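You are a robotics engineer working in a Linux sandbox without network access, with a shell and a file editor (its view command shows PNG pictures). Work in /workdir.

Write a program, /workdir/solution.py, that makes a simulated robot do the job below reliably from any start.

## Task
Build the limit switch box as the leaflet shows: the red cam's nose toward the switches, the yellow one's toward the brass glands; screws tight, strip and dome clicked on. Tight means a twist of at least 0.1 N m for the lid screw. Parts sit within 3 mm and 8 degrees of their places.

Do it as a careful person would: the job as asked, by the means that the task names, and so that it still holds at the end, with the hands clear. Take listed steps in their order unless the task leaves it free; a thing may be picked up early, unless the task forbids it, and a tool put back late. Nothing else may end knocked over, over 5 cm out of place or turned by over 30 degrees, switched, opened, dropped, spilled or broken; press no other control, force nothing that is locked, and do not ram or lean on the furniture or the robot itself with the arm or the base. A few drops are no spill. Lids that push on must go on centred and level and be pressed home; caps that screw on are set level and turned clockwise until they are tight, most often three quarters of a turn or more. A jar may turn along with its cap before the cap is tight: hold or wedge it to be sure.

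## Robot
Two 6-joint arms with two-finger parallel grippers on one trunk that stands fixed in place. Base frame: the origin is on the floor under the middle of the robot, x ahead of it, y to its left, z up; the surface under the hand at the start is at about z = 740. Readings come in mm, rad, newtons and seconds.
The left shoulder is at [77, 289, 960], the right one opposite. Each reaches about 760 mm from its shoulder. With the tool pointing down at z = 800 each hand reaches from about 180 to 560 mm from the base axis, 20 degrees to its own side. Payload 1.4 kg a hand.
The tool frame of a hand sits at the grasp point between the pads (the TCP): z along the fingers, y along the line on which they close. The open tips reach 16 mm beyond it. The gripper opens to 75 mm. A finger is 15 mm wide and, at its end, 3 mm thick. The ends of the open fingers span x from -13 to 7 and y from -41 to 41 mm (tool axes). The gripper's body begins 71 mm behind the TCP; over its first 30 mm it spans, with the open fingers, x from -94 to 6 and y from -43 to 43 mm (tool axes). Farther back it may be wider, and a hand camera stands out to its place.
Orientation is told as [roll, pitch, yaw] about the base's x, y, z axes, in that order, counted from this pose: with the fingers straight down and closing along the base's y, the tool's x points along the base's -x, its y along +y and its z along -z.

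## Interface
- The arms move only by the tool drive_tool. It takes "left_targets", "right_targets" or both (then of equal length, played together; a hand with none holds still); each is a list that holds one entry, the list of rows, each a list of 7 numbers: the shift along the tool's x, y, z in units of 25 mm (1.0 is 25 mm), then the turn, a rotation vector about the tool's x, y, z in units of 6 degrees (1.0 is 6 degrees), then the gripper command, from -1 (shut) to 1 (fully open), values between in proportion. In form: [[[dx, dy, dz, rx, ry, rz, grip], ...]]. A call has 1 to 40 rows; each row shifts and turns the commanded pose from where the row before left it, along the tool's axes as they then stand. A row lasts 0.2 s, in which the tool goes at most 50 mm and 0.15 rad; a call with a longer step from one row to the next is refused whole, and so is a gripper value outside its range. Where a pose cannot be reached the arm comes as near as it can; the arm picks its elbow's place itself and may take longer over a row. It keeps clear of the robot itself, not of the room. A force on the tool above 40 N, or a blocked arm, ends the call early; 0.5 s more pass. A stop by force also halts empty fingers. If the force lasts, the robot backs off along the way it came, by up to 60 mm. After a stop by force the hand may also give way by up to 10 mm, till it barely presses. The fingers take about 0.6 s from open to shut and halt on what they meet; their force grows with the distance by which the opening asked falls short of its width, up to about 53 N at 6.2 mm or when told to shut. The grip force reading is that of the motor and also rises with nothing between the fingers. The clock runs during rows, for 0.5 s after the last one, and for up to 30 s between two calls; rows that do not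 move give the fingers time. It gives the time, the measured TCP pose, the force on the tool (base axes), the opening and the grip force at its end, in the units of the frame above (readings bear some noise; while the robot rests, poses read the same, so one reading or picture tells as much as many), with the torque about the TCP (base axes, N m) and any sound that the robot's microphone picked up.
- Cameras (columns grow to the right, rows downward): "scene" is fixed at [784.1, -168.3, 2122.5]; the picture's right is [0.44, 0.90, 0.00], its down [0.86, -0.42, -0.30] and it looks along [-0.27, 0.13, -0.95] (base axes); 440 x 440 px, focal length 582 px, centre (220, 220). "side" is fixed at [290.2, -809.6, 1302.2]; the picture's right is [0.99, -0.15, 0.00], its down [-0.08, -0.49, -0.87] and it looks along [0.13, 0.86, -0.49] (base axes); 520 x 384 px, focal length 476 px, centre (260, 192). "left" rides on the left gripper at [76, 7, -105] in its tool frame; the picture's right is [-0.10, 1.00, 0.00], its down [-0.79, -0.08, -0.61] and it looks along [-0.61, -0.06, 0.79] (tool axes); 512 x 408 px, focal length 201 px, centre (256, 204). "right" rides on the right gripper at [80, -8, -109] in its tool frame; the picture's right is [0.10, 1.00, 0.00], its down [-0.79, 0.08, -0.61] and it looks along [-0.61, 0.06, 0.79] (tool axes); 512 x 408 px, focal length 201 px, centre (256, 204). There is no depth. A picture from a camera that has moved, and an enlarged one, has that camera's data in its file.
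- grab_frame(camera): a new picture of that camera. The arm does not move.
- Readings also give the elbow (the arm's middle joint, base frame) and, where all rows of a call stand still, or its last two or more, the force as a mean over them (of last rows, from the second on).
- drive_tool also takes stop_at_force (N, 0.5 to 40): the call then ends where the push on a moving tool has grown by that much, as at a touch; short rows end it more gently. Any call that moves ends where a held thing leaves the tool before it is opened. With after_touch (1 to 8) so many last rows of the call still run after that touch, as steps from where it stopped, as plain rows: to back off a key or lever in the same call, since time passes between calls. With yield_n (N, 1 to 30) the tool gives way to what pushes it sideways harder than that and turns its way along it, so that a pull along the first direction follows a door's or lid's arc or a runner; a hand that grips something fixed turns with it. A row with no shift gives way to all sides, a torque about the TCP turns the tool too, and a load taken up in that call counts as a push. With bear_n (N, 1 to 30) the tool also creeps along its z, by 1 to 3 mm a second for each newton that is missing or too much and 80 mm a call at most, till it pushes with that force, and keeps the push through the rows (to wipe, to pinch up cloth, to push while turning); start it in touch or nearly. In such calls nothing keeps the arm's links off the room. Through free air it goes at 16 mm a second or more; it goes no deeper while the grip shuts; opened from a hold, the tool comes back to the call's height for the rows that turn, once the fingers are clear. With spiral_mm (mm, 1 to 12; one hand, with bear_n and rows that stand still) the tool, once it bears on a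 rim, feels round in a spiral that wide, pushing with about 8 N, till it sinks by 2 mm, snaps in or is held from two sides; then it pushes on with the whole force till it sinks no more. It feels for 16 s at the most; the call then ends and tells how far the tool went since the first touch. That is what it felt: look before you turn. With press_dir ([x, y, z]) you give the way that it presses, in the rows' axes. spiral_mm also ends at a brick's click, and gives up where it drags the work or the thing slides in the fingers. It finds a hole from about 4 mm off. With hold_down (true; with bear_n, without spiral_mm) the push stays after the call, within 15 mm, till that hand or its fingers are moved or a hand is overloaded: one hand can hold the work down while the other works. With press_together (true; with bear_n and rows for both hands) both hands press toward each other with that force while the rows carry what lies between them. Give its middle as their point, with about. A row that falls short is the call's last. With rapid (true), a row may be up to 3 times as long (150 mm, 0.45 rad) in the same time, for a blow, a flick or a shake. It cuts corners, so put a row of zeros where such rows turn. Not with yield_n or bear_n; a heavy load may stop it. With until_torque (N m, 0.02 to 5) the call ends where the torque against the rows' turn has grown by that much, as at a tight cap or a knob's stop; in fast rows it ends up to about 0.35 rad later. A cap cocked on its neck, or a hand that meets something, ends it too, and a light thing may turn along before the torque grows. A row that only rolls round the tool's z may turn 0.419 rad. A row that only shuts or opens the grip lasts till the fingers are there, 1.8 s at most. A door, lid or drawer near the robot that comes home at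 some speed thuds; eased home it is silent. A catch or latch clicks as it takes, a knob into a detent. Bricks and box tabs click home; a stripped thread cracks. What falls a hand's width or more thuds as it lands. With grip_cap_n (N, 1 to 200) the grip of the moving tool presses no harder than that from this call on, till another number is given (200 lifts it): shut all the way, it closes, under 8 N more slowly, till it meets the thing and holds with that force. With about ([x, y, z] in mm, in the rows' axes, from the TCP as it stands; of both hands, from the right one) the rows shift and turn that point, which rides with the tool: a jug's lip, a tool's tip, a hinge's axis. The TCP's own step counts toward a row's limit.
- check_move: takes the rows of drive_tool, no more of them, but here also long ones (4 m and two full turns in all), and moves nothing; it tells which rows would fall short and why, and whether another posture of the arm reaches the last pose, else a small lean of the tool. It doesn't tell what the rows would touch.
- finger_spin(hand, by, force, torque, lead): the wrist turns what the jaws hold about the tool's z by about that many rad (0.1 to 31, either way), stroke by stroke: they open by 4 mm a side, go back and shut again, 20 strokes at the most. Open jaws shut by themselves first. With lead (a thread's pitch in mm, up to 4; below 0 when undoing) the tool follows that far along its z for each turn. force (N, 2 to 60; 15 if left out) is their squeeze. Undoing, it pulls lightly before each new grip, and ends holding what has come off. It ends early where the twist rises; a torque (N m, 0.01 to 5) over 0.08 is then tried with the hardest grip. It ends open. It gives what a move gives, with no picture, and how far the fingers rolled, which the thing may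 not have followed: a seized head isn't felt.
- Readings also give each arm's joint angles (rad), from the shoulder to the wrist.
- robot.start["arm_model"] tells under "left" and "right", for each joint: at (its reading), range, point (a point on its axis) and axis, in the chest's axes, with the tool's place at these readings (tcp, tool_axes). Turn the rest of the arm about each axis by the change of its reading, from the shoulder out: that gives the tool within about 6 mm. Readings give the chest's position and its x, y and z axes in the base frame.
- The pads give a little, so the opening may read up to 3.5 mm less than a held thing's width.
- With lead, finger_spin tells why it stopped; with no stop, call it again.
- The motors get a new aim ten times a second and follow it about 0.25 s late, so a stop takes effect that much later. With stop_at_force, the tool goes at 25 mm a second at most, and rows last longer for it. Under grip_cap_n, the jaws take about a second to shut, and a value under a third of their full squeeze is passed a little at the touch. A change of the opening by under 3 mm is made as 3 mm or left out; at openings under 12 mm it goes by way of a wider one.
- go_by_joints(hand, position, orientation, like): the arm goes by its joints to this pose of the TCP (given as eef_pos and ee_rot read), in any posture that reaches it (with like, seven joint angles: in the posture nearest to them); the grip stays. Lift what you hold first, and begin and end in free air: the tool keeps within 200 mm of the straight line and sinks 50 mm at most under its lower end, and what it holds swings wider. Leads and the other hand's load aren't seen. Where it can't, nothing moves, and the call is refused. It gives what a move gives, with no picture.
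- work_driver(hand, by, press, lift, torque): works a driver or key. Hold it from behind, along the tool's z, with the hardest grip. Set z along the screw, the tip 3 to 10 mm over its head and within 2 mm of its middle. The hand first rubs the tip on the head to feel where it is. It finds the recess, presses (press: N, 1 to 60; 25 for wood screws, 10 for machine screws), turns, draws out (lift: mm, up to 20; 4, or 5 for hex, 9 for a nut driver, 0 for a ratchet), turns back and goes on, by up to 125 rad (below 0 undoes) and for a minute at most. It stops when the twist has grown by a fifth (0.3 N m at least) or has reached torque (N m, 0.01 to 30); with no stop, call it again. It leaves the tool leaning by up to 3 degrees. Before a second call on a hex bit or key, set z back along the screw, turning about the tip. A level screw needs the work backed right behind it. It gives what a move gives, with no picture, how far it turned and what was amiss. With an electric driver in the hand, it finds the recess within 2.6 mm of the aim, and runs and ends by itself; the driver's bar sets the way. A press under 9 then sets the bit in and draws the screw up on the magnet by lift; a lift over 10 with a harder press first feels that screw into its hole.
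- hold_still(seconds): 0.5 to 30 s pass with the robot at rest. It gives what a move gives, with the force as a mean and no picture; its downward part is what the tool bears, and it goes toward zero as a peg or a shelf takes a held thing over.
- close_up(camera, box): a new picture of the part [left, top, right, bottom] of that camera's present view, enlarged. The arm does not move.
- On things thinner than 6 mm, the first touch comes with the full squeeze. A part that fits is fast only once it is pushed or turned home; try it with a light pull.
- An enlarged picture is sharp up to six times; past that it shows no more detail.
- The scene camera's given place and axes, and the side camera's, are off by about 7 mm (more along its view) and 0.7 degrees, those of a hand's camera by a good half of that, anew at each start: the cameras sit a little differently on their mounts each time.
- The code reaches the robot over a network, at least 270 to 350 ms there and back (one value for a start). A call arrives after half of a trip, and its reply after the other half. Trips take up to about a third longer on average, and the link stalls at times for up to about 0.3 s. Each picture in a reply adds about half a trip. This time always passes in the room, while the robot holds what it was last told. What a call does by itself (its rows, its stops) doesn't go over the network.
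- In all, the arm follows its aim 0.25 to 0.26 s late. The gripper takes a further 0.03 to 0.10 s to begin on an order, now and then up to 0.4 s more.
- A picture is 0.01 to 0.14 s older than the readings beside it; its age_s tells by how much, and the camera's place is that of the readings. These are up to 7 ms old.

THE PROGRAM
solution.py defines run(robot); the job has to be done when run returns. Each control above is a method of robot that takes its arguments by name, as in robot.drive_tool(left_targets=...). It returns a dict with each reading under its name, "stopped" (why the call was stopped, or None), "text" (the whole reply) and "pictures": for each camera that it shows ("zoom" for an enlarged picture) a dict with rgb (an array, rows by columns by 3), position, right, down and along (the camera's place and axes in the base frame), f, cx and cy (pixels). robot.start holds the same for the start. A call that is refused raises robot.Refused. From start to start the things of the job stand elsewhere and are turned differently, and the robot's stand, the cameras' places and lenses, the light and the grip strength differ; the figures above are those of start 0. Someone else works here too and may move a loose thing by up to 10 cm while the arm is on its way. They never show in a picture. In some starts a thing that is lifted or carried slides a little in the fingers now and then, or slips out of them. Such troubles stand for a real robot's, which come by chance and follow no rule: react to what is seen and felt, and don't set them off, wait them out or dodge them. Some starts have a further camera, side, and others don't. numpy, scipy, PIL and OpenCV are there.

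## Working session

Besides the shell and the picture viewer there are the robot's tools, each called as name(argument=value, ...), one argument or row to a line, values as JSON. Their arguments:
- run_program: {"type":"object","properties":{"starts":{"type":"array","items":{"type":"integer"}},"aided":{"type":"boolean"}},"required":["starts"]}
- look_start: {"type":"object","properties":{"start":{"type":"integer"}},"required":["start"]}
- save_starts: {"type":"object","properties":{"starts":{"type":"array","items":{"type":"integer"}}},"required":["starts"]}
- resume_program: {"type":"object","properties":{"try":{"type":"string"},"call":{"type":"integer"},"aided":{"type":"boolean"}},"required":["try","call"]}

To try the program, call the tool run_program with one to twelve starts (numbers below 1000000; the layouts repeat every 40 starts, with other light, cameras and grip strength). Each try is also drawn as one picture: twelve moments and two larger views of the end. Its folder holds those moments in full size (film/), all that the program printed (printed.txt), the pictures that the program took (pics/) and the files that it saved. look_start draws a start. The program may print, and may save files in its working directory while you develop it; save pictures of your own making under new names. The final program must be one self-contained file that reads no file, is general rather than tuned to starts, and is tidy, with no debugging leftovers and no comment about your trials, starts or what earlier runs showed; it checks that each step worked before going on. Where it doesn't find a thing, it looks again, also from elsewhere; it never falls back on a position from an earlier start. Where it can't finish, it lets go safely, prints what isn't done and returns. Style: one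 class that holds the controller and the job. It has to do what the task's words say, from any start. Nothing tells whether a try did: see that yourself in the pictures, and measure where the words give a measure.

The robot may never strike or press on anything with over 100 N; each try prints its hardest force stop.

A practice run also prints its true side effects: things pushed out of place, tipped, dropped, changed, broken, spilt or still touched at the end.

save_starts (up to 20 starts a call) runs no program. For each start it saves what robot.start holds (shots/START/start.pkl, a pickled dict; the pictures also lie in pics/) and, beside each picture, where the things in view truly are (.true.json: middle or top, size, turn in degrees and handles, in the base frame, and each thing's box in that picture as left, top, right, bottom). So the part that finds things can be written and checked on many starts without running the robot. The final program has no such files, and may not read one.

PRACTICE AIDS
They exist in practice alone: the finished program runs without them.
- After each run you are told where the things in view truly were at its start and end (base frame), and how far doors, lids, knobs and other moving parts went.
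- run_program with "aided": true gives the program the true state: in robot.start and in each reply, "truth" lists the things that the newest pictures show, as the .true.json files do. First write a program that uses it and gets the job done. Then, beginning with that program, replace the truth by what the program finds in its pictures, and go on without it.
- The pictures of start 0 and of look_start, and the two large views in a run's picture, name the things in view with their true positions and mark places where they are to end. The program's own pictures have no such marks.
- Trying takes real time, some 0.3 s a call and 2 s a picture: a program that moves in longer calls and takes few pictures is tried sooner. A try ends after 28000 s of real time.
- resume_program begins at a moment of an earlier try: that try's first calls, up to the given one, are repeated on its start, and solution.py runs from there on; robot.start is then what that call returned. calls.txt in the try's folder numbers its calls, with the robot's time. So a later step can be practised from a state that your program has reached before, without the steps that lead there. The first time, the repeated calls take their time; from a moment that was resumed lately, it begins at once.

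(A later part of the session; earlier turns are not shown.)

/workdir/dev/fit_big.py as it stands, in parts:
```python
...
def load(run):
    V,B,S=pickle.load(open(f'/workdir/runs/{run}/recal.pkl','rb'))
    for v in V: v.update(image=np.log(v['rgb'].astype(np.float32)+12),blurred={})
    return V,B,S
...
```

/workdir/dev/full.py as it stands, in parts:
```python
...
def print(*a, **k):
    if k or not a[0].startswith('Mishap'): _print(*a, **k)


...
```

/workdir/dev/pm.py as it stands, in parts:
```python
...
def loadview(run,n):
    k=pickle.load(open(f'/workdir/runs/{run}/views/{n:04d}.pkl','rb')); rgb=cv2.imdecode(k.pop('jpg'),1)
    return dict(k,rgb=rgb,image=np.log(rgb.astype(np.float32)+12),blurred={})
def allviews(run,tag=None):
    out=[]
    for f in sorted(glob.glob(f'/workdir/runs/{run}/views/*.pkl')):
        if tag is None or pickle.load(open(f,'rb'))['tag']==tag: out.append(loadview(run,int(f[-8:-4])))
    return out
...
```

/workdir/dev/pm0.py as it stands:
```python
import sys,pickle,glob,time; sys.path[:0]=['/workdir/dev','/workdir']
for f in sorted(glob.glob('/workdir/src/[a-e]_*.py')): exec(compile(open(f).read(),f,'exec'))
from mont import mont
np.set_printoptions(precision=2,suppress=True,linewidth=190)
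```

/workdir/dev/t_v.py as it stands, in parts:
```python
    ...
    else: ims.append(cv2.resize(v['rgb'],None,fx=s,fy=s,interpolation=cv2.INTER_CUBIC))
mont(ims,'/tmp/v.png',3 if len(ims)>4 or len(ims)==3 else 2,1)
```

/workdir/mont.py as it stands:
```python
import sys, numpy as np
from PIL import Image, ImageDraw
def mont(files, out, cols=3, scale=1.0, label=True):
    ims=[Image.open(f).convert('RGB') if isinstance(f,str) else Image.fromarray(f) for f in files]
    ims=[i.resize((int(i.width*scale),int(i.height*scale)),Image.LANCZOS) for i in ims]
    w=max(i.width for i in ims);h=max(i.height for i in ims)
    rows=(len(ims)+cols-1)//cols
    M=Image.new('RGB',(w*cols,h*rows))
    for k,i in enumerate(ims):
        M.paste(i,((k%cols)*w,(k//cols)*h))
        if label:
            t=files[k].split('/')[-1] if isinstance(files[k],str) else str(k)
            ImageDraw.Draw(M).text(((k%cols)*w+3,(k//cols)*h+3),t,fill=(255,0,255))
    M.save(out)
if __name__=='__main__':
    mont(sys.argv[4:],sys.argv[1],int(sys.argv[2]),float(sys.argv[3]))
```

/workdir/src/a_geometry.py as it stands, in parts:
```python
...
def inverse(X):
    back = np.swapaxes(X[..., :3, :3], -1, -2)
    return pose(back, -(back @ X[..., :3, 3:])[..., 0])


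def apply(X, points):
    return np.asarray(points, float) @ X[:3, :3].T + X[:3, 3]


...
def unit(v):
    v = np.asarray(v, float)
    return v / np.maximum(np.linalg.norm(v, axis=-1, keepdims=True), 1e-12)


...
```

run_program(
  starts=[69,70,71,72,73,74,75,76,77,78,79,86],
)

```text
start 69: the program ran to its end; ended at 2326 s after 1158 calls; force stops 0; side effects: none; picture: runs/038_start69/film.png
truly, at the start (base frame, mm): switch box base middle [465.0, 111.0, 796.0], turned -4.0 degrees; micro switch middle [405.0, 356.0, 753.0], turned -88.0 degrees; micro switch middle [389.0, 280.0, 758.0], turned -99.0 degrees; switch spacer middle [289.0, 239.0, 743.0], turned -3.0 degrees; red cam middle [494.0, 350.0, 756.0], turned -20.0 degrees; yellow cam middle [599.0, 159.0, 748.0], turned -30.0 degrees; switch box lid middle [631.0, -266.0, 774.0], turned -10.0 degrees; beacon drum middle [311.0, 4.0, 752.0], turned 163.0 degrees; terminal strip middle [288.0, 134.0, 748.0], turned -84.0 degrees; lid screw middle [362.0, -32.0, 744.0], turned 140.0 degrees; lid screw middle [406.0, 9.0, 744.0], turned -170.0 degrees; clear dome middle [320.0, -368.0, 755.0], turned -82.0 degrees; electric cross screwdriver middle [571.0, 324.0, 899.0], turned -88.0 degrees; way bar (green end pushed in: it drives in; red: o middle [567.0, 324.0, 848.0], slid to 5.0 (shut -5.0, open 5.0); electric cross screwdriver shaft middle [572.0, 324.0, 795.0], turned to 0.0 degrees (shut 0.0, open 360.0)
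truly, at the end (base frame, mm): switch box base middle [420.0, 123.0, 796.0], turned -143.0 degrees; micro switch middle [447.0, 139.0, 785.0], turned -143.0 degrees; micro switch middle [447.0, 139.0, 801.0], turned -143.0 degrees; switch spacer middle [450.0, 141.0, 793.0], turned -143.0 degrees; red cam middle [424.0, 122.0, 788.0], turned 37.0 degrees; yellow cam middle [420.0, 122.0, 804.0], turned 127.0 degrees; switch box lid middle [421.0, 121.0, 816.0], turned 37.0 degrees; beacon drum middle [422.0, 120.0, 853.0], turned -143.0 degrees; terminal strip middle [394.0, 100.0, 788.0], turned -144.0 degrees; lid screw middle [484.0, 167.0, 788.0], turned -169.0 degrees; lid screw middle [359.0, 74.0, 788.0], turned -10.0 degrees; clear dome middle [421.0, 121.0, 856.0], turned -102.0 degrees
truly, parts that move: way bar (green end pushed in: it drives in; red: o slides from -5 (shut) to 5 (open) mm: 5 at the start, 5 to 5 on the way, 5 at the end; electric cross screwdriver shaft turns from 0 (shut) to 360 (open) degrees: 0 at the start, -3873.3 to 0 on the way, -3873.3 at the end
The box is built.

start 70: the program ran to its end; ended at 1873 s after 976 calls; force stops 0; side effects: none; picture: runs/038_start70/film.png
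truly, at the start (base frame, mm): switch box base middle [413.0, 30.0, 796.0], turned -90.0 degrees; micro switch middle [408.0, 343.0, 753.0], turned -87.0 degrees; micro switch middle [414.0, 284.0, 753.0], turned -75.0 degrees; switch spacer middle [291.0, -8.0, 743.0], turned -115.0 degrees; red cam middle [416.0, 172.0, 748.0], turned -29.0 degrees; yellow cam middle [516.0, 30.0, 748.0], turned 108.0 degrees; switch box lid middle [433.0, -233.0, 777.0], turned -106.0 degrees; beacon drum middle [260.0, 52.0, 752.0], turned -89.0 degrees; terminal strip middle [523.0, 126.0, 748.0], turned 56.0 degrees; lid screw middle [346.0, 166.0, 744.0], turned 90.0 degrees; lid screw middle [304.0, 124.0, 744.0], turned -7.0 degrees; clear dome middle [287.0, -316.0, 759.0], turned -1.0 degrees; electric cross screwdriver middle [541.0, 284.0, 899.0], turned -96.0 degrees; way bar (green end pushed in: it drives in; red: o middle [536.0, 284.0, 848.0], slid to 5.0 (shut -5.0, open 5.0); electric cross screwdriver shaft middle [542.0, 284.0, 795.0], turned to 0.0 degrees (shut 0.0, open 360.0); leaflet middle [706.0, 54.0, 873.0], turned -111.0 degrees
truly, at the end (base frame, mm): switch box base middle [384.0, 53.0, 796.0], turned 24.0 degrees; micro switch middle [354.0, 43.0, 785.0], turned 24.0 degrees; micro switch middle [354.0, 43.0, 801.0], turned 23.0 degrees; switch spacer middle [351.0, 42.0, 793.0], turned 24.0 degrees; red cam middle [381.0, 54.0, 788.0], turned -156.0 degrees; yellow cam middle [384.0, 53.0, 804.0], turned -66.0 degrees; switch box lid middle [383.0, 55.0, 816.0], turned 23.0 degrees; beacon drum middle [383.0, 55.0, 853.0], turned 24.0 degrees; terminal strip middle [415.0, 69.0, 788.0], turned 24.0 degrees; lid screw middle [312.0, 24.0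, 788.0], turned 130.0 degrees; lid screw middle [455.0, 87.0, 788.0], turned 135.0 degrees; clear dome middle [383.0, 55.0, 856.0], turned 88.0 degrees
truly, parts that move: way bar (green end pushed in: it drives in; red: o slides from -5 (shut) to 5 (open) mm: 5 at the start, 5 to 5 on the way, 5 at the end; electric cross screwdriver shaft turns from 0 (shut) to 360 (open) degrees: 0 at the start, -3921 to 0 on the way, -3921 at the end
The box is built.

start 71: the program ran to its end; ended at 2147 s after 1115 calls; force stops 0; side effects: none; picture: runs/038_start71/film.png
truly, at the start (base frame, mm): switch box base middle [598.0, 10.0, 796.0], turned 89.0 degrees; micro switch middle [495.0, 349.0, 753.0], turned -101.0 degrees; micro switch middle [438.0, 285.0, 759.0], turned -99.0 degrees; switch spacer middle [472.0, 212.0, 749.0], turned -141.0 degrees; red cam middle [659.0, 172.0, 748.0], turned -79.0 degrees; yellow cam middle [583.0, 195.0, 748.0], turned -110.0 degrees; switch box lid middle [593.0, -215.0, 777.0], turned -84.0 degrees; beacon drum middle [463.0, -156.0, 760.0], turned 7.0 degrees; terminal strip middle [435.0, 34.0, 748.0], turned -22.0 degrees; lid screw middle [455.0, -32.0, 744.0], turned 72.0 degrees; lid screw middle [392.0, 96.0, 744.0], turned -152.0 degrees; clear dome middle [361.0, -101.0, 755.0], turned -66.0 degrees; electric cross screwdriver middle [626.0, 329.0, 899.0], turned -86.0 degrees; way bar (green end pushed in: it drives in; red: o middle [621.0, 328.0, 848.0], slid to 5.0 (shut -5.0, open 5.0); electric cross screwdriver shaft middle [626.0, 329.0, 795.0], turned to 0.0 degrees (shut 0.0, open 360.0)
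truly, at the end (base frame, mm): switch box base middle [332.0, 168.0, 796.0], turned 26.0 degrees; micro switch middle [303.0, 156.0, 785.0], turned 26.0 degrees; micro switch middle [303.0, 156.0, 801.0], turned 26.0 degrees; switch spacer middle [300.0, 155.0, 793.0], turned -154.0 degrees; red cam middle [329.0, 169.0, 788.0], turned -155.0 degrees; yellow cam middle [333.0, 168.0, 804.0], turned -64.0 degrees; switch box lid middle [331.0, 170.0, 816.0], turned 26.0 degrees; beacon drum middle [331.0, 170.0, 853.0], turned 26.0 degrees; terminal strip middle [363.0, 186.0, 788.0], turned 27.0 degrees; lid screw middle [261.0, 136.0, 788.0], turned 179.0 degrees; lid screw middle [401.0, 204.0, 788.0], turned 177.0 degrees; clear dome middle [331.0, 170.0, 856.0], turned -46.0 degrees
truly, parts that move: way bar (green end pushed in: it drives in; red: o slides from -5 (shut) to 5 (open) mm: 5 at the start, 5 to 5 on the way, 5 at the end; electric cross screwdriver shaft turns from 0 (shut) to 360 (open) degrees: 0 at the start, -3875 to 0 on the way, -3875 at the end
The box is built.

start 72: the program ran to its end; ended at 1557 s after 759 calls; force stops 0; side effects: sb driver power is still touched; picture: runs/038_start72/film.png
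truly, at the start (base frame, mm): switch box base middle [475.0, -39.0, 796.0], turned -80.0 degrees; micro switch middle [370.0, 296.0, 759.0], turned -81.0 degrees; micro switch middle [439.0, 241.0, 753.0], turned -98.0 degrees; switch spacer middle [243.0, 226.0, 743.0], turned 88.0 degrees; red cam middle [320.0, 71.0, 748.0], turned -157.0 degrees; yellow cam middle [224.0, -45.0, 748.0], turned -35.0 degrees; switch box lid middle [517.0, -324.0, 774.0], turned 83.0 degrees; beacon drum middle [455.0, 111.0, 752.0], turned 129.0 degrees; terminal strip middle [283.0, 6.0, 748.0], turned -110.0 degrees; lid screw middle [385.0, -394.0, 744.0], turned -70.0 degrees; lid screw middle [394.0, -180.0, 752.0], turned 76.0 degrees; clear dome middle [313.0, -338.0, 760.0], turned -7.0 degrees; electric cross screwdriver middle [554.0, 256.0, 899.0], turned -95.0 degrees; way bar (green end pushed in: it drives in; red: o middle [549.0, 256.0, 848.0], slid to 5.0 (shut -5.0, open 5.0); electric cross screwdriver shaft middle [555.0, 256.0, 795.0], turned to 0.0 degrees (shut 0.0, open 360.0)
truly, at the end (base frame, mm): switch box base middle [387.0, -18.0, 796.0], turned -138.0 degrees; micro switch middle [413.0, 2.0, 785.0], turned -139.0 degrees; micro switch middle [412.0, 1.0, 801.0], turned -138.0 degrees; switch spacer middle [415.0, 3.0, 793.0], turned -138.0 degrees; red cam middle [391.0, -18.0, 788.0], turned 41.0 degrees; yellow cam middle [387.0, -17.0, 804.0], turned 131.0 degrees; switch box lid middle [388.0, -20.0, 816.0], turned 41.0 degrees; beacon drum middle [455.0, 111.0, 752.0], turned 129.0 degrees; terminal strip middle [363.0, -43.0, 788.0], turned -138.0 degrees; lid screw middle [447.0, 32.0, 793.0], turned 56.0 degrees; lid screw middle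 [330.0, -71.0, 793.0], turned -138.0 degrees; clear dome middle [313.0, -338.0, 760.0], turned -7.0 degrees; electric cross screwdriver middle [328.0, -73.0, 996.0], turned -148.0 degrees; electric cross screwdriver shaft middle [326.0, -69.0, 893.0], turned to -0.0 degrees (shut 0.0, open 360.0); leaflet middle [693.0, -6.0, 873.0], turned -90.0 degrees
truly, parts that move: way bar (green end pushed in: it drives in; red: o slides from -5 (shut) to 5 (open) mm: 5 at the start, 5 to 5 on the way, 5 at the end; electric cross screwdriver shaft turns from 0 (shut) to 360 (open) degrees: 0 at the start, 0 to 0 on the way, -0 at the end
Stopped, as it went wrong 5 times. Not done: tighten the first screw; tighten the second screw; put the driver back; fit the drum; fit the dome
The hands could not be cleared, as it went wrong 5 times.

start 73: the program ran to its end; ended at 152 s after 69 calls; force stops 0; side effects: none; picture: runs/038_start73/film.png
truly, at the start (base frame, mm): switch box base middle [565.0, -85.0, 796.0], turned -29.0 degrees; micro switch middle [440.0, 218.0, 753.0], turned -97.0 degrees; micro switch middle [395.0, 178.0, 759.0], turned -86.0 degrees; switch spacer middle [302.0, 286.0, 743.0], turned 167.0 degrees; red cam middle [393.0, 114.0, 756.0], turned -86.0 degrees; yellow cam middle [322.0, 369.0, 748.0], turned 127.0 degrees; switch box lid middle [605.0, -306.0, 777.0], turned -73.0 degrees; beacon drum middle [375.0, -141.0, 752.0], turned -126.0 degrees; terminal strip middle [299.0, 44.0, 748.0], turned -63.0 degrees; lid screw middle [446.0, -77.0, 744.0], turned -89.0 degrees; lid screw middle [513.0, -412.0, 744.0], turned 147.0 degrees; clear dome middle [474.0, -253.0, 763.0], turned 135.0 degrees;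 electric cross screwdriver middle [580.0, 232.0, 899.0], turned -83.0 degrees; way bar (green end pushed in: it drives in; red: o middle [575.0, 232.0, 848.0], slid to 5.0 (shut -5.0, open 5.0); electric cross screwdriver shaft middle [581.0, 232.0, 795.0], turned to 0.0 degrees (shut 0.0, open 360.0)
truly, at the end (base frame, mm): switch box base middle [565.0, -85.0, 796.0], turned -29.0 degrees; micro switch middle [440.0, 218.0, 753.0], turned -97.0 degrees; micro switch middle [395.0, 178.0, 759.0], turned -86.0 degrees; switch spacer middle [302.0, 286.0, 743.0], turned 167.0 degrees; red cam middle [393.0, 114.0, 756.0], turned -86.0 degrees; yellow cam middle [322.0, 369.0, 748.0], turned 127.0 degrees; switch box lid middle [605.0, -306.0, 777.0], turned -73.0 degrees; beacon drum middle [375.0, -141.0, 752.0], turned -126.0 degrees; terminal strip middle [299.0, 44.0, 748.0], turned -63.0 degrees; lid screw middle [513.0, -412.0, 744.0], turned 147.0 degrees; clear dome middle [474.0, -253.0, 763.0], turned 135.0 degrees
truly, parts that move: way bar (green end pushed in: it drives in; red: o slides from -5 (shut) to 5 (open) mm: 5 at the start, 5 to 5 on the way, 5 at the end; electric cross screwdriver shaft turns from 0 (shut) to 360 (open) degrees: 0 at the start, 0 to 0 on the way, 0 at the end
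Stopped, as the driver or the leaflet was not found. Not done: find the driver; find the parts; set the base within reach; fit the lower switch; fit the spacer; fit the upper switch; fit the red cam; fit the yellow cam; fit the strip; set the base within reach of the driver; fit the lid; fit the first screw; fit the second screw; tighten the first screw; tighten the second screw; put the driver back; fit the drum; fit the dome

start 74: the program ran to its end; ended at 1949 s after 992 calls; force stops 0; side effects: none; picture: runs/038_start74/film.png
truly, at the start (base frame, mm): switch box base middle [408.0, 74.0, 796.0], turned -12.0 degrees; micro switch middle [493.0, 216.0, 753.0], turned -103.0 degrees; micro switch middle [490.0, 290.0, 753.0], turned -123.0 degrees; switch spacer middle [567.0, 159.0, 743.0], turned 130.0 degrees; red cam middle [320.0, 312.0, 748.0], turned -162.0 degrees; yellow cam middle [533.0, 350.0, 756.0], turned -178.0 degrees; switch box lid middle [601.0, -152.0, 777.0], turned 91.0 degrees; beacon drum middle [568.0, 69.0, 752.0], turned 155.0 degrees; terminal strip middle [641.0, 145.0, 748.0], turned -64.0 degrees; lid screw middle [495.0, -65.0, 744.0], turned 139.0 degrees; lid screw middle [422.0, -102.0, 744.0], turned 105.0 degrees; clear dome middle [599.0, -352.0, 755.0], turned -124.0 degrees; electric cross screwdriver middle [623.0, 283.0, 899.0], turned -87.0 degrees; way bar (green end pushed in: it drives in; red: o middle [619.0, 282.0, 848.0], slid to 5.0 (shut -5.0, open 5.0); electric cross screwdriver shaft middle [624.0, 283.0, 795.0], turned to 0.0 degrees (shut 0.0, open 360.0)
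truly, at the end (base frame, mm): switch box base middle [372.0, 52.0, 796.0], turned 25.0 degrees; micro switch middle [342.0, 41.0, 785.0], turned 25.0 degrees; micro switch middle [342.0, 41.0, 801.0], turned 25.0 degrees; switch spacer middle [339.0, 39.0, 793.0], turned -155.0 degrees; red cam middle [368.0, 53.0, 788.0], turned -155.0 degrees; yellow cam middle [372.0, 52.0, 804.0], turned -65.0 degrees; switch box lid middle [371.0, 54.0, 816.0], turned -155.0 degrees; beacon drum middle [371.0, 55.0, 853.0], turned -155.0 degrees; terminal strip middle [402.0, 70.0, 788.0], turned 25.0 degrees; lid screw middle [300.0, 21.0, 788.0], turned 78.0 degrees; lid screw middle [441.0, 88.0, 788.0], turned -22.0 degrees; clear dome middle [371.0, 54.0, 856.0], turned 155.0 degrees
truly, parts that move: way bar (green end pushed in: it drives in; red: o slides from -5 (shut) to 5 (open) mm: 5 at the start, 5 to 5 on the way, 5 at the end; electric cross screwdriver shaft turns from 0 (shut) to 360 (open) degrees: 0 at the start, -3855.7 to 0 on the way, -3855.7 at the end
The box is built.

start 75: the program ran to its end; ended at 2202 s after 1088 calls; force stops 0; side effects: none; picture: runs/038_start75/film.png
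truly, at the start (base frame, mm): switch box base middle [472.0, 47.0, 796.0], turned -4.0 degrees; micro switch middle [382.0, 266.0, 753.0], turned -95.0 degrees; micro switch middle [432.0, 211.0, 753.0], turned -85.0 degrees; switch spacer middle [475.0, 172.0, 751.0], turned 113.0 degrees; red cam middle [491.0, 295.0, 753.0], turned 45.0 degrees; yellow cam middle [563.0, 406.0, 748.0], turned -28.0 degrees; switch box lid middle [518.0, -378.0, 774.0], turned -89.0 degrees; beacon drum middle [460.0, -65.0, 752.0], turned -158.0 degrees; terminal strip middle [403.0, 143.0, 753.0], turned 3.0 degrees; lid screw middle [359.0, -239.0, 744.0], turned 160.0 degrees; lid screw middle [313.0, -33.0, 744.0], turned -86.0 degrees; clear dome middle [382.0, -99.0, 755.0], turned 136.0 degrees; electric cross screwdriver middle [553.0, 269.0, 899.0], turned -85.0 degrees; way bar (green end pushed in: it drives in; red: o middle [548.0, 269.0, 848.0], slid to 5.0 (shut -5.0, open 5.0); electric cross screwdriver shaft middle [554.0, 269.0, 795.0], turned to 0.0 degrees (shut 0.0, open 360.0)
truly, at the end (base frame, mm): switch box base middle [415.0, 35.0, 796.0], turned 26.0 degrees; micro switch middle [385.0, 23.0, 801.0], turned 26.0 degrees; micro switch middle [385.0, 23.0, 785.0], turned 26.0 degrees; switch spacer middle [382.0, 22.0, 793.0], turned -154.0 degrees; red cam middle [411.0, 36.0, 788.0], turned -154.0 degrees; yellow cam middle [415.0, 35.0, 804.0], turned -64.0 degrees; switch box lid middle [414.0, 37.0, 816.0], turned 26.0 degrees; beacon drum middle [414.0, 37.0, 853.0], turned 26.0 degrees; terminal strip middle [445.0, 53.0, 788.0], turned 26.0 degrees; lid screw middle [344.0, 3.0, 788.0], turned 89.0 degrees; lid screw middle [483.0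, 72.0, 788.0], turned -21.0 degrees; clear dome middle [414.0, 37.0, 856.0], turned 4.0 degrees
truly, parts that move: way bar (green end pushed in: it drives in; red: o slides from -5 (shut) to 5 (open) mm: 5 at the start, 5 to 5 on the way, 5 at the end; electric cross screwdriver shaft turns from 0 (shut) to 360 (open) degrees: 0 at the start, -4043.8 to 0 on the way, -4043.8 at the end
The box is built.

start 76: the program ran to its end; ended at 1948 s after 1026 calls; force stops 0; side effects: none; picture: runs/038_start76/film.png
truly, at the start (base frame, mm): switch box base middle [449.0, -89.0, 796.0], turned -83.0 degrees; micro switch middle [382.0, 231.0, 753.0], turned -97.0 degrees; micro switch middle [370.0, 177.0, 753.0], turned -99.0 degrees; switch spacer middle [468.0, 299.0, 743.0], turned 51.0 degrees; red cam middle [336.0, 11.0, 748.0], turned -74.0 degrees; yellow cam middle [365.0, 364.0, 748.0], turned -154.0 degrees; switch box lid middle [564.0, -371.0, 775.0], turned 107.0 degrees; beacon drum middle [262.0, -253.0, 752.0], turned 12.0 degrees; terminal strip middle [555.0, -24.0, 748.0], turned 46.0 degrees; lid screw middle [366.0, -442.0, 744.0], turned -151.0 degrees; lid screw middle [255.0, 3.0, 744.0], turned 156.0 degrees; clear dome middle [296.0, -63.0, 755.0], turned -39.0 degrees; electric cross screwdriver middle [501.0, 202.0, 899.0], turned -85.0 degrees; way bar (green end pushed in: it drives in; red: o middle [497.0, 202.0, 848.0], slid to 5.0 (shut -5.0, open 5.0); electric cross screwdriver shaft middle [502.0, 202.0, 795.0], turned to 0.0 degrees (shut 0.0, open 360.0)
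truly, at the end (base frame, mm): switch box base middle [426.0, -18.0, 796.0], turned 40.0 degrees; micro switch middle [400.0, -36.0, 801.0], turned 40.0 degrees; micro switch middle [400.0, -36.0, 785.0], turned 40.0 degrees; switch spacer middle [398.0, -38.0, 793.0], turned -140.0 degrees; red cam middle [422.0, -17.0, 788.0], turned -140.0 degrees; yellow cam middle [426.0, -18.0, 804.0], turned -50.0 degrees; switch box lid middle [425.0, -15.0, 816.0], turned -140.0 degrees; beacon drum middle [424.0, -15.0, 853.0], turned -140.0 degrees; terminal strip middle [451.0, 7.0, 788.0], turned 40.0 degrees; lid screw middle [365.0, -66.0, 788.0], turned 132.0 degrees; lid screw middle [484.0, 35.0, 788.0], turned -38.0 degrees; clear dome middle [425.0, -15.0, 856.0], turned -10.0 degrees
truly, parts that move: way bar (green end pushed in: it drives in; red: o slides from -5 (shut) to 5 (open) mm: 5 at the start, 5 to 5 on the way, 5 at the end; electric cross screwdriver shaft turns from 0 (shut) to 360 (open) degrees: 0 at the start, -3896.5 to 0 on the way, -3896.5 at the end
The box is built.

start 77: the program ran to its end; ended at 1848 s after 938 calls; force stops 0; side effects: none; picture: runs/038_start77/film.png
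truly, at the start (base frame, mm): switch box base middle [285.0, -44.0, 796.0], turned -167.0 degrees; micro switch middle [371.0, 288.0, 753.0], turned -69.0 degrees; micro switch middle [347.0, 179.0, 753.0], turned -85.0 degrees; switch spacer middle [222.0, 326.0, 743.0], turned 166.0 degrees; red cam middle [209.0, 236.0, 748.0], turned -131.0 degrees; yellow cam middle [520.0, 24.0, 748.0], turned -24.0 degrees; switch box lid middle [501.0, -335.0, 774.0], turned 163.0 degrees; beacon drum middle [355.0, -260.0, 760.0], turned 19.0 degrees; terminal strip middle [438.0, 176.0, 755.0], turned 68.0 degrees; lid screw middle [483.0, -420.0, 744.0], turned 12.0 degrees; lid screw middle [243.0, -170.0, 744.0], turned -95.0 degrees; clear dome middle [304.0, -420.0, 755.0], turned -43.0 degrees; electric cross screwdriver middle [500.0, 209.0, 899.0], turned -95.0 degrees; way bar (green end pushed in: it drives in; red: o middle [495.0, 209.0, 848.0], slid to 5.0 (shut -5.0, open 5.0); electric cross screwdriver shaft middle [501.0, 209.0, 795.0], turned to 0.0 degrees (shut 0.0, open 360.0); leaflet middle [674.0, -22.0, 873.0], turned -94.0 degrees
truly, at the end (base frame, mm): switch box base middle [345.0, 18.0, 796.0], turned -156.0 degrees; micro switch middle [376.0, 28.0, 801.0], turned -155.0 degrees; micro switch middle [376.0, 28.0, 785.0], turned -156.0 degrees; switch spacer middle [378.0, 29.0, 793.0], turned 24.0 degrees; red cam middle [349.0, 17.0, 788.0], turned 24.0 degrees; yellow cam middle [345.0, 18.0, 804.0], turned 114.0 degrees; switch box lid middle [347.0, 15.0, 816.0], turned -156.0 degrees; beacon drum middle [346.0, 15.0, 853.0], turned 24.0 degrees; terminal strip middle [314.0, 1.0, 788.0], turned -156.0 degrees; lid screw middle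 [418.0, 47.0, 788.0], turned -35.0 degrees; lid screw middle [275.0, -16.0, 788.0], turned 124.0 degrees; clear dome middle [347.0, 15.0, 856.0], turned -15.0 degrees
truly, parts that move: way bar (green end pushed in: it drives in; red: o slides from -5 (shut) to 5 (open) mm: 5 at the start, 5 to 5 on the way, 5 at the end; electric cross screwdriver shaft turns from 0 (shut) to 360 (open) degrees: 0 at the start, -3926.3 to 0 on the way, -3926.3 at the end
The box is built.

start 78: the program ran to its end; ended at 2073 s after 1029 calls; force stops 0; side effects: none; picture: runs/038_start78/film.png
truly, at the start (base frame, mm): switch box base middle [393.0, -106.0, 796.0], turned -74.0 degrees; micro switch middle [548.0, 259.0, 753.0], turned -87.0 degrees; micro switch middle [481.0, 165.0, 754.0], turned -87.0 degrees; switch spacer middle [528.0, 22.0, 743.0], turned -72.0 degrees; red cam middle [557.0, 170.0, 756.0], turned -27.0 degrees; yellow cam middle [609.0, -61.0, 748.0], turned 126.0 degrees; switch box lid middle [621.0, -371.0, 776.0], turned -21.0 degrees; beacon drum middle [470.0, -475.0, 752.0], turned -50.0 degrees; terminal strip middle [376.0, 88.0, 748.0], turned 140.0 degrees; lid screw middle [450.0, 69.0, 744.0], turned -138.0 degrees; lid screw middle [664.0, -38.0, 744.0], turned 31.0 degrees; clear dome middle [484.0, -283.0, 763.0], turned -33.0 degrees; electric cross screwdriver middle [672.0, 200.0, 899.0], turned -94.0 degrees
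truly, at the end (base frame, mm): switch box base middle [346.0, -36.0, 796.0], turned -154.0 degrees; micro switch middle [376.0, -24.0, 801.0], turned -154.0 degrees; micro switch middle [375.0, -25.0, 785.0], turned -154.0 degrees; switch spacer middle [378.0, -23.0, 793.0], turned 26.0 degrees; red cam middle [350.0, -38.0, 788.0], turned 26.0 degrees; yellow cam middle [346.0, -36.0, 804.0], turned 117.0 degrees; switch box lid middle [347.0, -39.0, 816.0], turned -154.0 degrees; beacon drum middle [347.0, -39.0, 853.0], turned -154.0 degrees; terminal strip middle [316.0, -54.0, 788.0], turned 26.0 degrees; lid screw middle [277.0, -73.0, 788.0], turned 128.0 degrees; lid screw middle [417.0, -4.0, 788.0], turned -10.0 degrees; clear dome middle [347.0, -39.0, 856.0], turned 93.0 degrees
truly, parts that move: way bar (green end pushed in: it drives in; red: o slides from -5 (shut) to 5 (open) mm: 5 at the start, 5 to 5 on the way, 5 at the end; electric cross screwdriver shaft turns from 0 (shut) to 360 (open) degrees: 0 at the start, -3830.9 to 0 on the way, -3830.9 at the end
The box is built.

start 79: the program ran to its end; ended at 2226 s after 1083 calls; force stops 0; side effects: none; picture: runs/038_start79/film.png
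truly, at the start (base frame, mm): switch box base middle [577.0, 19.0, 796.0], turned 177.0 degrees; micro switch middle [521.0, 301.0, 753.0], turned -121.0 degrees; micro switch middle [502.0, 194.0, 753.0], turned -77.0 degrees; switch spacer middle [339.0, 415.0, 743.0], turned 8.0 degrees; red cam middle [421.0, 22.0, 748.0], turned -65.0 degrees; yellow cam middle [607.0, 331.0, 748.0], turned -57.0 degrees; switch box lid middle [374.0, -414.0, 773.0], turned -67.0 degrees; beacon drum middle [621.0, -233.0, 760.0], turned -104.0 degrees; terminal strip middle [369.0, 98.0, 748.0], turned 167.0 degrees; clear dome middle [428.0, -153.0, 760.0], turned -99.0 degrees; electric cross screwdriver middle [635.0, 226.0, 899.0], turned -93.0 degrees; way bar (green end pushed in: it drives in; red: o middle [630.0, 226.0, 848.0], slid to 5.0 (shut -5.0, open 5.0); electric cross screwdriver shaft middle [636.0, 226.0, 795.0], turned to 0.0 degrees (shut 0.0, open 360.0)
truly, at the end (base frame, mm): switch box base middle [332.0, -73.0, 796.0], turned -156.0 degrees; micro switch middle [363.0, -62.0, 801.0], turned -156.0 degrees; micro switch middle [363.0, -62.0, 785.0], turned -156.0 degrees; switch spacer middle [366.0, -61.0, 793.0], turned -156.0 degrees; red cam middle [336.0, -74.0, 788.0], turned 24.0 degrees; yellow cam middle [332.0, -72.0, 804.0], turned 114.0 degrees; switch box lid middle [334.0, -75.0, 816.0], turned -156.0 degrees; beacon drum middle [333.0, -75.0, 853.0], turned -156.0 degrees; terminal strip middle [301.0, -89.0, 788.0], turned 24.0 degrees; lid screw middle [405.0, -43.0, 788.0], turned -7.0 degrees; lid screw middle [262.0, -107.0, 788.0], turned 34.0 degrees; clear dome middle [334.0, -75.0, 856.0], turned 121.0 degrees
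truly, parts that move: way bar (green end pushed in: it drives in; red: o slides from -5 (shut) to 5 (open) mm: 5 at the start, 5 to 5 on the way, 5 at the end; electric cross screwdriver shaft turns from 0 (shut) to 360 (open) degrees: 0 at the start, -3984.8 to 0 on the way, -3984.8 at the end
The box is built.

start 86: the program ran to its end; ended at 2501 s after 1330 calls; force stops 0; side effects: sb driver power is still touched; picture: runs/038_start86/film.png
truly, at the start (base frame, mm): switch box base middle [409.0, -113.0, 796.0], turned 91.0 degrees; micro switch middle [374.0, 236.0, 753.0], turned -55.0 degrees; micro switch middle [414.0, 174.0, 753.0], turned -71.0 degrees; switch spacer middle [548.0, 69.0, 743.0], turned -30.0 degrees; red cam middle [384.0, 89.0, 753.0], turned 65.0 degrees; yellow cam middle [236.0, 154.0, 748.0], turned 120.0 degrees; switch box lid middle [561.0, -371.0, 775.0], turned -42.0 degrees; beacon drum middle [255.0, -397.0, 752.0], turned -3.0 degrees; terminal strip middle [531.0, -2.0, 748.0], turned -135.0 degrees; lid screw middle [267.0, 13.0, 744.0], turned 122.0 degrees; lid screw middle [262.0, -325.0, 744.0], turned -96.0 degrees; clear dome middle [517.0, -229.0, 763.0], turned 129.0 degrees; electric cross screwdriver middle [515.0, 205.0, 899.0], turned -87.0 degrees; way bar (green end pushed in: it drives in; red: o middle [511.0, 205.0, 848.0], slid to 5.0 (shut -5.0, open 5.0); electric cross screwdriver shaft middle [516.0, 205.0, 795.0], turned to 0.0 degrees (shut 0.0, open 360.0); leaflet middle [701.0, 31.0, 873.0], turned -90.0 degrees
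truly, at the end (base frame, mm): switch box base middle [389.0, -29.0, 796.0], turned 25.0 degrees; micro switch middle [360.0, -40.0, 801.0], turned 24.0 degrees; micro switch middle [359.0, -40.0, 785.0], turned 25.0 degrees; switch spacer middle [356.0, -42.0, 793.0], turned 25.0 degrees; red cam middle [386.0, -28.0, 788.0], turned -159.0 degrees; yellow cam middle [389.0, -29.0, 804.0], turned -66.0 degrees; switch box lid middle [388.0, -27.0, 817.0], turned 25.0 degrees; beacon drum middle [255.0, -397.0, 752.0], turned -3.0 degrees; terminal strip middle [420.0, -12.0, 788.0], turned -155.0 degrees; lid screw middle [317.0, -60.0, 793.0], turned 175.0 degrees; lid screw middle [459.0, 6.0, 788.0], turned 123.0 degrees; clear dome middle [517.0, -229.0, 763.0], turned 129.0 degrees; electric cross screwdriver middle [516.0, 204.0, 899.0], turned -87.0 degrees; way bar (green end pushed in: it drives in; red: o middle [511.0, 204.0, 848.0], slid to 5.0 (shut -5.0, open 5.0); leaflet middle [701.0, 31.0, 873.0], turned -90.0 degrees; parts bin middle [735.0, 469.0, 782.0], turned -87.0 degrees
truly, parts that move: way bar (green end pushed in: it drives in; red: o slides from -5 (shut) to 5 (open) mm: 5 at the start, 5 to 5 on the way, 5 at the end; electric cross screwdriver shaft turns from 0 (shut) to 360 (open) degrees: 0 at the start, -4438.3 to 0 on the way, -4438.3 at the end
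Stopped, as it went wrong 5 times. Not done: put the driver back; fit the drum; fit the dome
CRASHED
```

View /workdir/runs/038_start69/film.png

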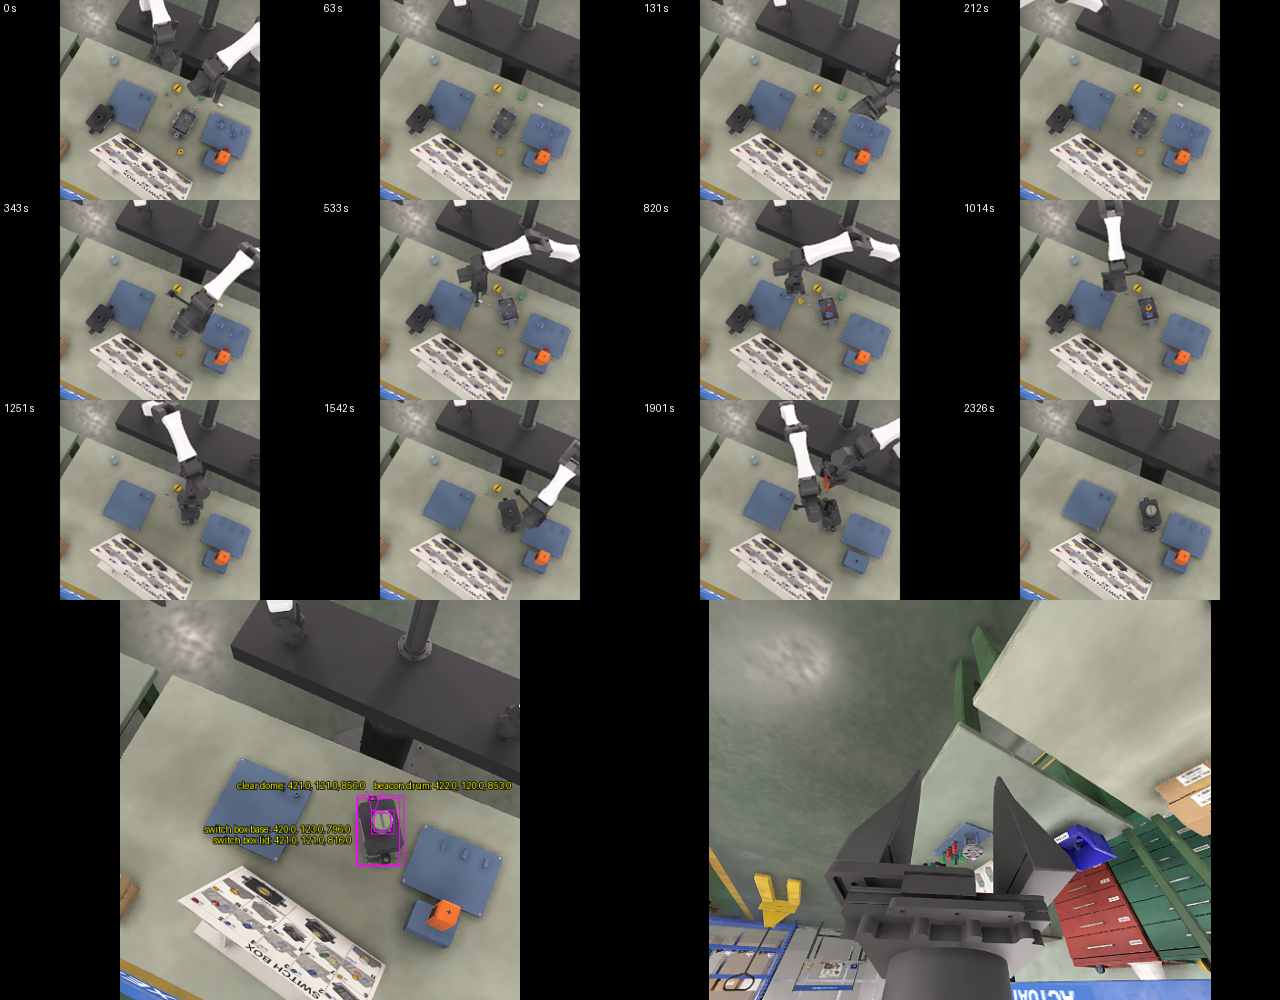

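```bash
cd /workdir; mkdir -p bak; cp -r src bak/038; cat src/d_models.py | sed -n 1,213p | grep -n -i "lid\b\|drum\|strip\|dome\|twins" | cut -c1-220; grep -v "cells21 The box is built" /tmp/dry_all | cut -c1-330; wc -l /tmp/dry_all
```

```text
51:def strip_bodies():
72:def drum_bodies():
78:def dome_bodies():
130:def kind(colour, bodies, spacing, blocks, rests=(UPRIGHT,), twins=spins(1), grips=(), squeeze=30, weight=0.0,
134:    rests are the ways it may lie, the usual one first; twins are the poses in which it is the same as
139:                twins=np.array(twins), grips=list(grips), squeeze=squeeze, weight=weight,
143:def flips(height, twins):
144:    return twins + [twin @ pose(rot_x(180), height * UP) for twin in twins]
161:                                                    post(3.3, 0, 86)], twins=spins(2), squeeze=200, weight=3.3, least=0.65),
162:    'stand': kind('plate', stand_bodies(), 1.5, [block(35, 53, 0, 70)], twins=spins(2), least=0.6),
164:                [block(37, 55, 0, 72), block(31, 26, 0, 232, corner=12)], twins=spins(2), least=0.6),
170:    'lid': kind('black', lid_bodies(), 1.5,
173:    'drum': kind('yellow', drum_bodies(), 0.8, [post(19, 0, 24)], [UPRIGHT, rot_x(180), rot_x(90), rot_y(90)], spins(2),
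175:    'dome': kind('glass', dome_bodies(), 0.8, [post(24.5, 0, 30)], [UPRIGHT, rot_x(90)], spins(24),
180:    'strip': kind('green', strip_bodies(), 0.6, [block(7, 24, 0, 16)], [UPRIGHT, rot_y(90), rot_x(180)], spins(2),
1 cells21 !the second screw sits badly in the fingers@irst screw The box is built. vant [65, 0] calls 409 1154s cpu 31s
17 cells21 !the first screw sits badly in the fingers@it the lid !the first screw sits badly in the fingers@it the lid !the first screw sits badly in the fingers@it the lid !the first screw sits badly in the fingers@it the lid !the first screw sits badly in the fingers@it the lid !the first screw sits badly in the fingers@it the
36 cells21 !the second screw sits badly in the fingers@irst screw !the second screw sits badly in the fingers@irst screw !the second screw sits badly in the fingers@irst screw !the second screw sits badly in the fingers@irst screw !the second screw sits badly in the fingers@irst screw !the second screw sits badly in the fingers@
67 no driver in view
68 cells21 !the right arm found no way@it the lid !the right arm found no way@it the lid !the right arm found no way@it the lid !the right arm found no way@it the lid !the right arm found no way@it the lid The box is built. vant [75, 0] calls 499 1364s cpu 63s
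66 /tmp/dry_all
```

```bash
cd /workdir; sed -n 28,92p src/d_models.py; sed -n 166,190p src/d_models.py; ls; ls runs | head -20 | tr '\n' ' '
```

```text
            prism(rect(1, 2, 11, -2), 3.2, 6.8, colour='red'),
            prism(np.array([(10, -12), (10.5, -12), (14.3, 7.2), (13.8, 7.2)]), 2.5, 7.5),
            *[prism(rect(2.5, 2.36, -8.5, y), 4.8, 5.2, colour='brass') for y in (-9, 0, 9)],
            *[mark(ring(1.85, 0, s * 9.5, 16), 5, at=pose(rot_x(turn), [0, 0, 5])) for s in BOTH for turn in (0, 180)]]


def spacer_bodies():
    return [loft((rect(5.4, 13.4), 0), (rect(6, 14), 0.6), (rect(6, 14), 5.4), (rect(5.4, 13.4), 6), colour='white'),
            *[mark(ring(2.86, 0, s * 9.5, 16), 3, at=pose(rot_x(turn), [0, 0, 3]), weight=2.0)
              for s in BOTH for turn in (0, 180)]]


CAM_RAYS = np.array([rot_z(turn)[:2, 0] for turn in (-37.7, -14.1, 0, 14.1, 37.7, *np.linspace(45, 315, 25))])
CAM_RIM = CAM_RAYS * np.r_[11.5, 16.5, 17.2, 16.5, np.full(26, 11.5)][:, None]


def cam_bodies(colour):
    """The square hole has its wider mouth below."""
    square, inset = CAM_RAYS / np.abs(CAM_RAYS).max(1, keepdims=True), CAM_RIM - 0.6 * CAM_RAYS
    return [loft((4.35 * square, 8), (4.35 * square, 1), (5.3 * square, 0), (inset, 0), (CAM_RIM, 0.6), (CAM_RIM, 15.4),
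                 (inset, 16), (4.72 * square, 16), (4.35 * square, 15.6), (4.35 * square, 8), colour=colour)]


def strip_bodies():
    places = 8 * (np.arange(6) - 2.5)
    return [loft((rect(6, 23), 0), (rect(7, 24), 1), (rect(7, 24), 14.8), (rect(6, 23), 16), colour='green'),
            *[mark(ring(2.39, 0, y, 16), 16.05, 'grey') for y in places],
            *[mark(rect(2.4, 2, -9.55, y), 7, 'black', at=pose(rot_z(turn) @ rot_y(90))) for y in places for turn in (0, 180)]]


def lid_bodies():
    bodies = [prism(rect(62.2, 44.2, corner=12.6), 0, 40.5, colour='black'),
              turned((28, 43), (27, 53), n=48), turned((21.8, 53), (21.8, 56), (21, 57), (20, 57), (20, 53.1), n=48),
              mark(ring(6), 53.1), mark(rect(28.3, 10, 0, 21), 44.5, 'white', at=pose(rot_x(90)), weight=2.0)]
    for s in BOTH:
        bodies += [prism(rect(13.8, 11, s * 73.8, corner=5.2), 0.3, 5.15), mark(ring(3, s * 78), 5.15, weight=2.0)]
    return bodies


def screw_bodies():
    return [turned((1.9, 0), (2.93, 1.5), (2.93, 15), (5.42, 15), (5.42, 17.9), (4.36, 19.05), colour='grey'),
            mark(ring(2.9, n=16), 19.05, weight=0.5)]


def drum_bodies():
    arc = ring(1, n=48)[np.arange(-6, 7)]
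    return [turned((19, 0.3), (19, 22), n=48, colour='yellow'), mark(rect(17, 3.45), 24.1, 'black', weight=2.0),
            *[prism(s * np.r_[19.15 * arc, 18 * arc[::-1]], 4.8, 20.6, colour='red') for s in BOTH]]


def dome_bodies():
    return [turned((24.5, 0), (24.5, 2.5), n=48) | dict(clear=True),
            turned((24.45, 2.5), (24.4, 27.1), n=48, colour='glass') | dict(clear=True)]


def driver_bodies():
    """The tip is at z = 0, and the bar that sets its way lies along x."""
    end = [(5.2, 0.06), (3, 0.8), (0.8, 3), (0, 6)]
    levels = [(inset, 112 + z) for inset, z in end] + [(inset, 220 - z) for inset, z in end[::-1]]
    return [loft(*[(rect(21 - inset, 21 - inset, corner=6 - inset), z) for inset, z in levels], colour='orange'),
            turned((1, -0.4), (3, 6), (3, 12), n=16, weight=5.0), turned((3, 12), (3, 24), (3.3, 26), (3.3, 86), n=16),
            turned((6.2, 86), (14.5, 94), (14.5, 112)), prism(rect(31, 4), 98.5, 107, weight=0.0),
            *[mark(rect(13, 32, 0, 158), 21, 'black', at=pose(rot_z(turn) @ rot_x(90))) for turn in (0, 180)]]


                      [block(82.5, 107, 0, 8, corner=5), *[block(13, 5, 8, 14, -50, y) for y in RIBS]]),
    'tube plate': kind('plate', plate_bodies(110, 106) + [body for y in TUBES for body in (
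        turned((6.5, 8), (6.5, 25), x=-70, y=y, n=16, weight=4.0), mark(ring(3.3, -70, y, 12), 25, weight=6.0))], 2.5,
                       [block(110, 106, 0, 8, corner=5), *[post(7, 8, 26, -70, y) for y in TUBES]]),
    'lid': kind('black', lid_bodies(), 1.5,
                [block(62.2, 44.2, 0, 43, corner=12.6), block(87.6, 11, 0, 5.2, corner=5), post(27.5, 43, 53), post(21.8, 53, 57)],
                grips=grip((0, 0, 48.5), 55, ALL_ROUND), squeeze=200, weight=3.2, likes=[rot_z(180)], telling=(0, 1, 0)),
    'drum': kind('yellow', drum_bodies(), 0.8, [post(19, 0, 24)], [UPRIGHT, rot_x(180), rot_x(90), rot_y(90)], spins(2),
                 grip((0, 0, 13), 38, ALL_ROUND)),
    'dome': kind('glass', dome_bodies(), 0.8, [post(24.5, 0, 30)], [UPRIGHT, rot_x(90)], spins(24),
                 grip((0, 0, 15), 49), squeeze=20, likes=[rot_z(k) @ rot_x(18) for k in (0, 120, 240)], least=0.65),
    **{f'{colour} cam': kind(colour, cam_bodies(colour), 0.6, [post(11.5, 0, 16), block(9, 6, 0, 16, 8.2, corner=4)],
                             [UPRIGHT, rot_x(90) @ rot_z(-24)], grips=cam_grips(), likes=[rot_x(180)])
       for colour in ('red', 'yellow')},
    'strip': kind('green', strip_bodies(), 0.6, [block(7, 24, 0, 16)], [UPRIGHT, rot_y(90), rot_x(180)], spins(2),
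                  [way for y in (0, 16, -16) for way in grip((0, y, 10.5), 14, [0], cost=abs(y) / 4)]
                  + grip((0, 0, 10.5), 48) + grip((0, 0, 8), 48) + grip((0, 0, 8), 16, [0], 90, 1),
                  likes=[rot_y(turn) for turn in (90, 180, 270)]),
    'switch': kind('blue', switch_bodies(), 0.5, [block(8, 14, 0, 10, 2), block(14, 11.5, 2.5, 7.5, 3.3)],
                   [UPRIGHT, rot_x(180), rot_x(90), rot_x(-90)],
                   grips=grip((1, 0, 5), 28) + grip((1, 0, 7.5), 28, cost=0.5) + grip((5, 0, 5.5), 28, cost=0.5)
                   + grip((-2, 0, 5.5), 28, cost=0.5) + grip((2, 0, 5), 10, [0], 90, 1)),
    'spacer': kind('white', spacer_bodies(), 0.5, [block(6, 14, 0, 6)], [UPRIGHT, rot_y(90), rot_x(90)], flips(6, spins(2)),
                   [way for z in (3.7, 2.3) for way in grip((0, 0, z), 28) + grip((0, 0, z), 12, [0], cost=1)]),
    'screw': kind('grey', screw_bodies(), 0.35, [post(2.9, 0, 15), post(5.5, 15, 19)], [rot_y(78), rot_x(180)], spins(24),
bak
build.sh
dev
mont.py
pics
runs
shots
solution.py
src
start0
003_start0 004_start1 005_start0 005_start1 005_start11 005_start9 006_start35 006_start7 007_start10 007_start30 008_start22 008_start29 008_start5 009_start0 010_start0 010_start29 011_start0 011_start13 011_start15 011_start17 
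```

```bash
cd /workdir/dev; export OMP_NUM_THREADS=1 OPENBLAS_NUM_THREADS=1; cat t_v.py; cat > t_a.py <<'E'
from pm import *
ims=[]
for s in (69,70,74,75):
    run=f'038_start{s}'; best={1:(0,None),-1:(0,None)}
    for f in sorted(glob.glob(f'/workdir/runs/{run}/views/*.pkl')):
        k=pickle.load(open(f,'rb'))
        if 'lid' not in k['things'] or k['radius']<80 or k['radius']>160: continue
        X=k['things']['lid']['X']
        if np.linalg.norm(k['point']-X[:3,3])>50: continue
        d=unit(apply(inverse(X),k['camera'][:3,3]))
        sd=int(np.sign(d[1]))
        if abs(d[1])>best[sd][0]: best[sd]=(abs(d[1]),int(f[-8:-4]))
    print(s,best)
    for sd in (-1,1):
        im=cv2.resize(loadview(run,best[sd][1])['rgb'],(384,306)) if best[sd][1] else np.zeros((306,384,3),np.uint8)
        cv2.putText(im,f'{s} side {sd}',(5,20),0,0.7,(255,0,0),2); ims.append(im)
cv2.imwrite('/tmp/v.png',np.vstack([np.hstack(ims[:4]),np.hstack(ims[4:])])[...,::-1])
E
python3 t_a.py
```

```text
from pm import *
import os
import sys
ims=[]; args=sys.argv[1:]; count=sum('start' not in a for a in args); s=float(os.environ.get('S',0.9 if count>4 else 1.1))
for n in args:
    if 'start' in n: run=n; continue
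    v=loadview(run,abs(int(n)))
    if int(n)>0:
        names=[k for k,t in v['things'].items() if np.linalg.norm(t['X'][:3,3]-v['point'])<v['radius']+30 and 'plate' not in k and not ('seat' in v['things'].get('lid',{}) and k in list(STEPS)[:6])]
        ims.append(draw([model_of(v['things'][k]['kind']) for k in names],[v['things'][k]['X'] for k in names],v,s))
    else: ims.append(cv2.resize(v['rgb'],None,fx=s,fy=s,interpolation=cv2.INTER_CUBIC))
mont(ims,'/tmp/v.png',3 if len(ims)>4 or len(ims)==3 else 2,1)
69 {1: (np.float64(0.749707716019139), 936), -1: (np.float64(0.7289681568215849), 981)}
70 {1: (np.float64(0.4635219548699275), 795), -1: (np.float64(0.5834728850384323), 119)}
74 {1: (np.float64(0.6153094326059744), 119), -1: (np.float64(0.7259471445725825), 489)}
75 {1: (np.float64(0.5971763045334777), 743), -1: (np.float64(0.6017418932820926), 121)}
```

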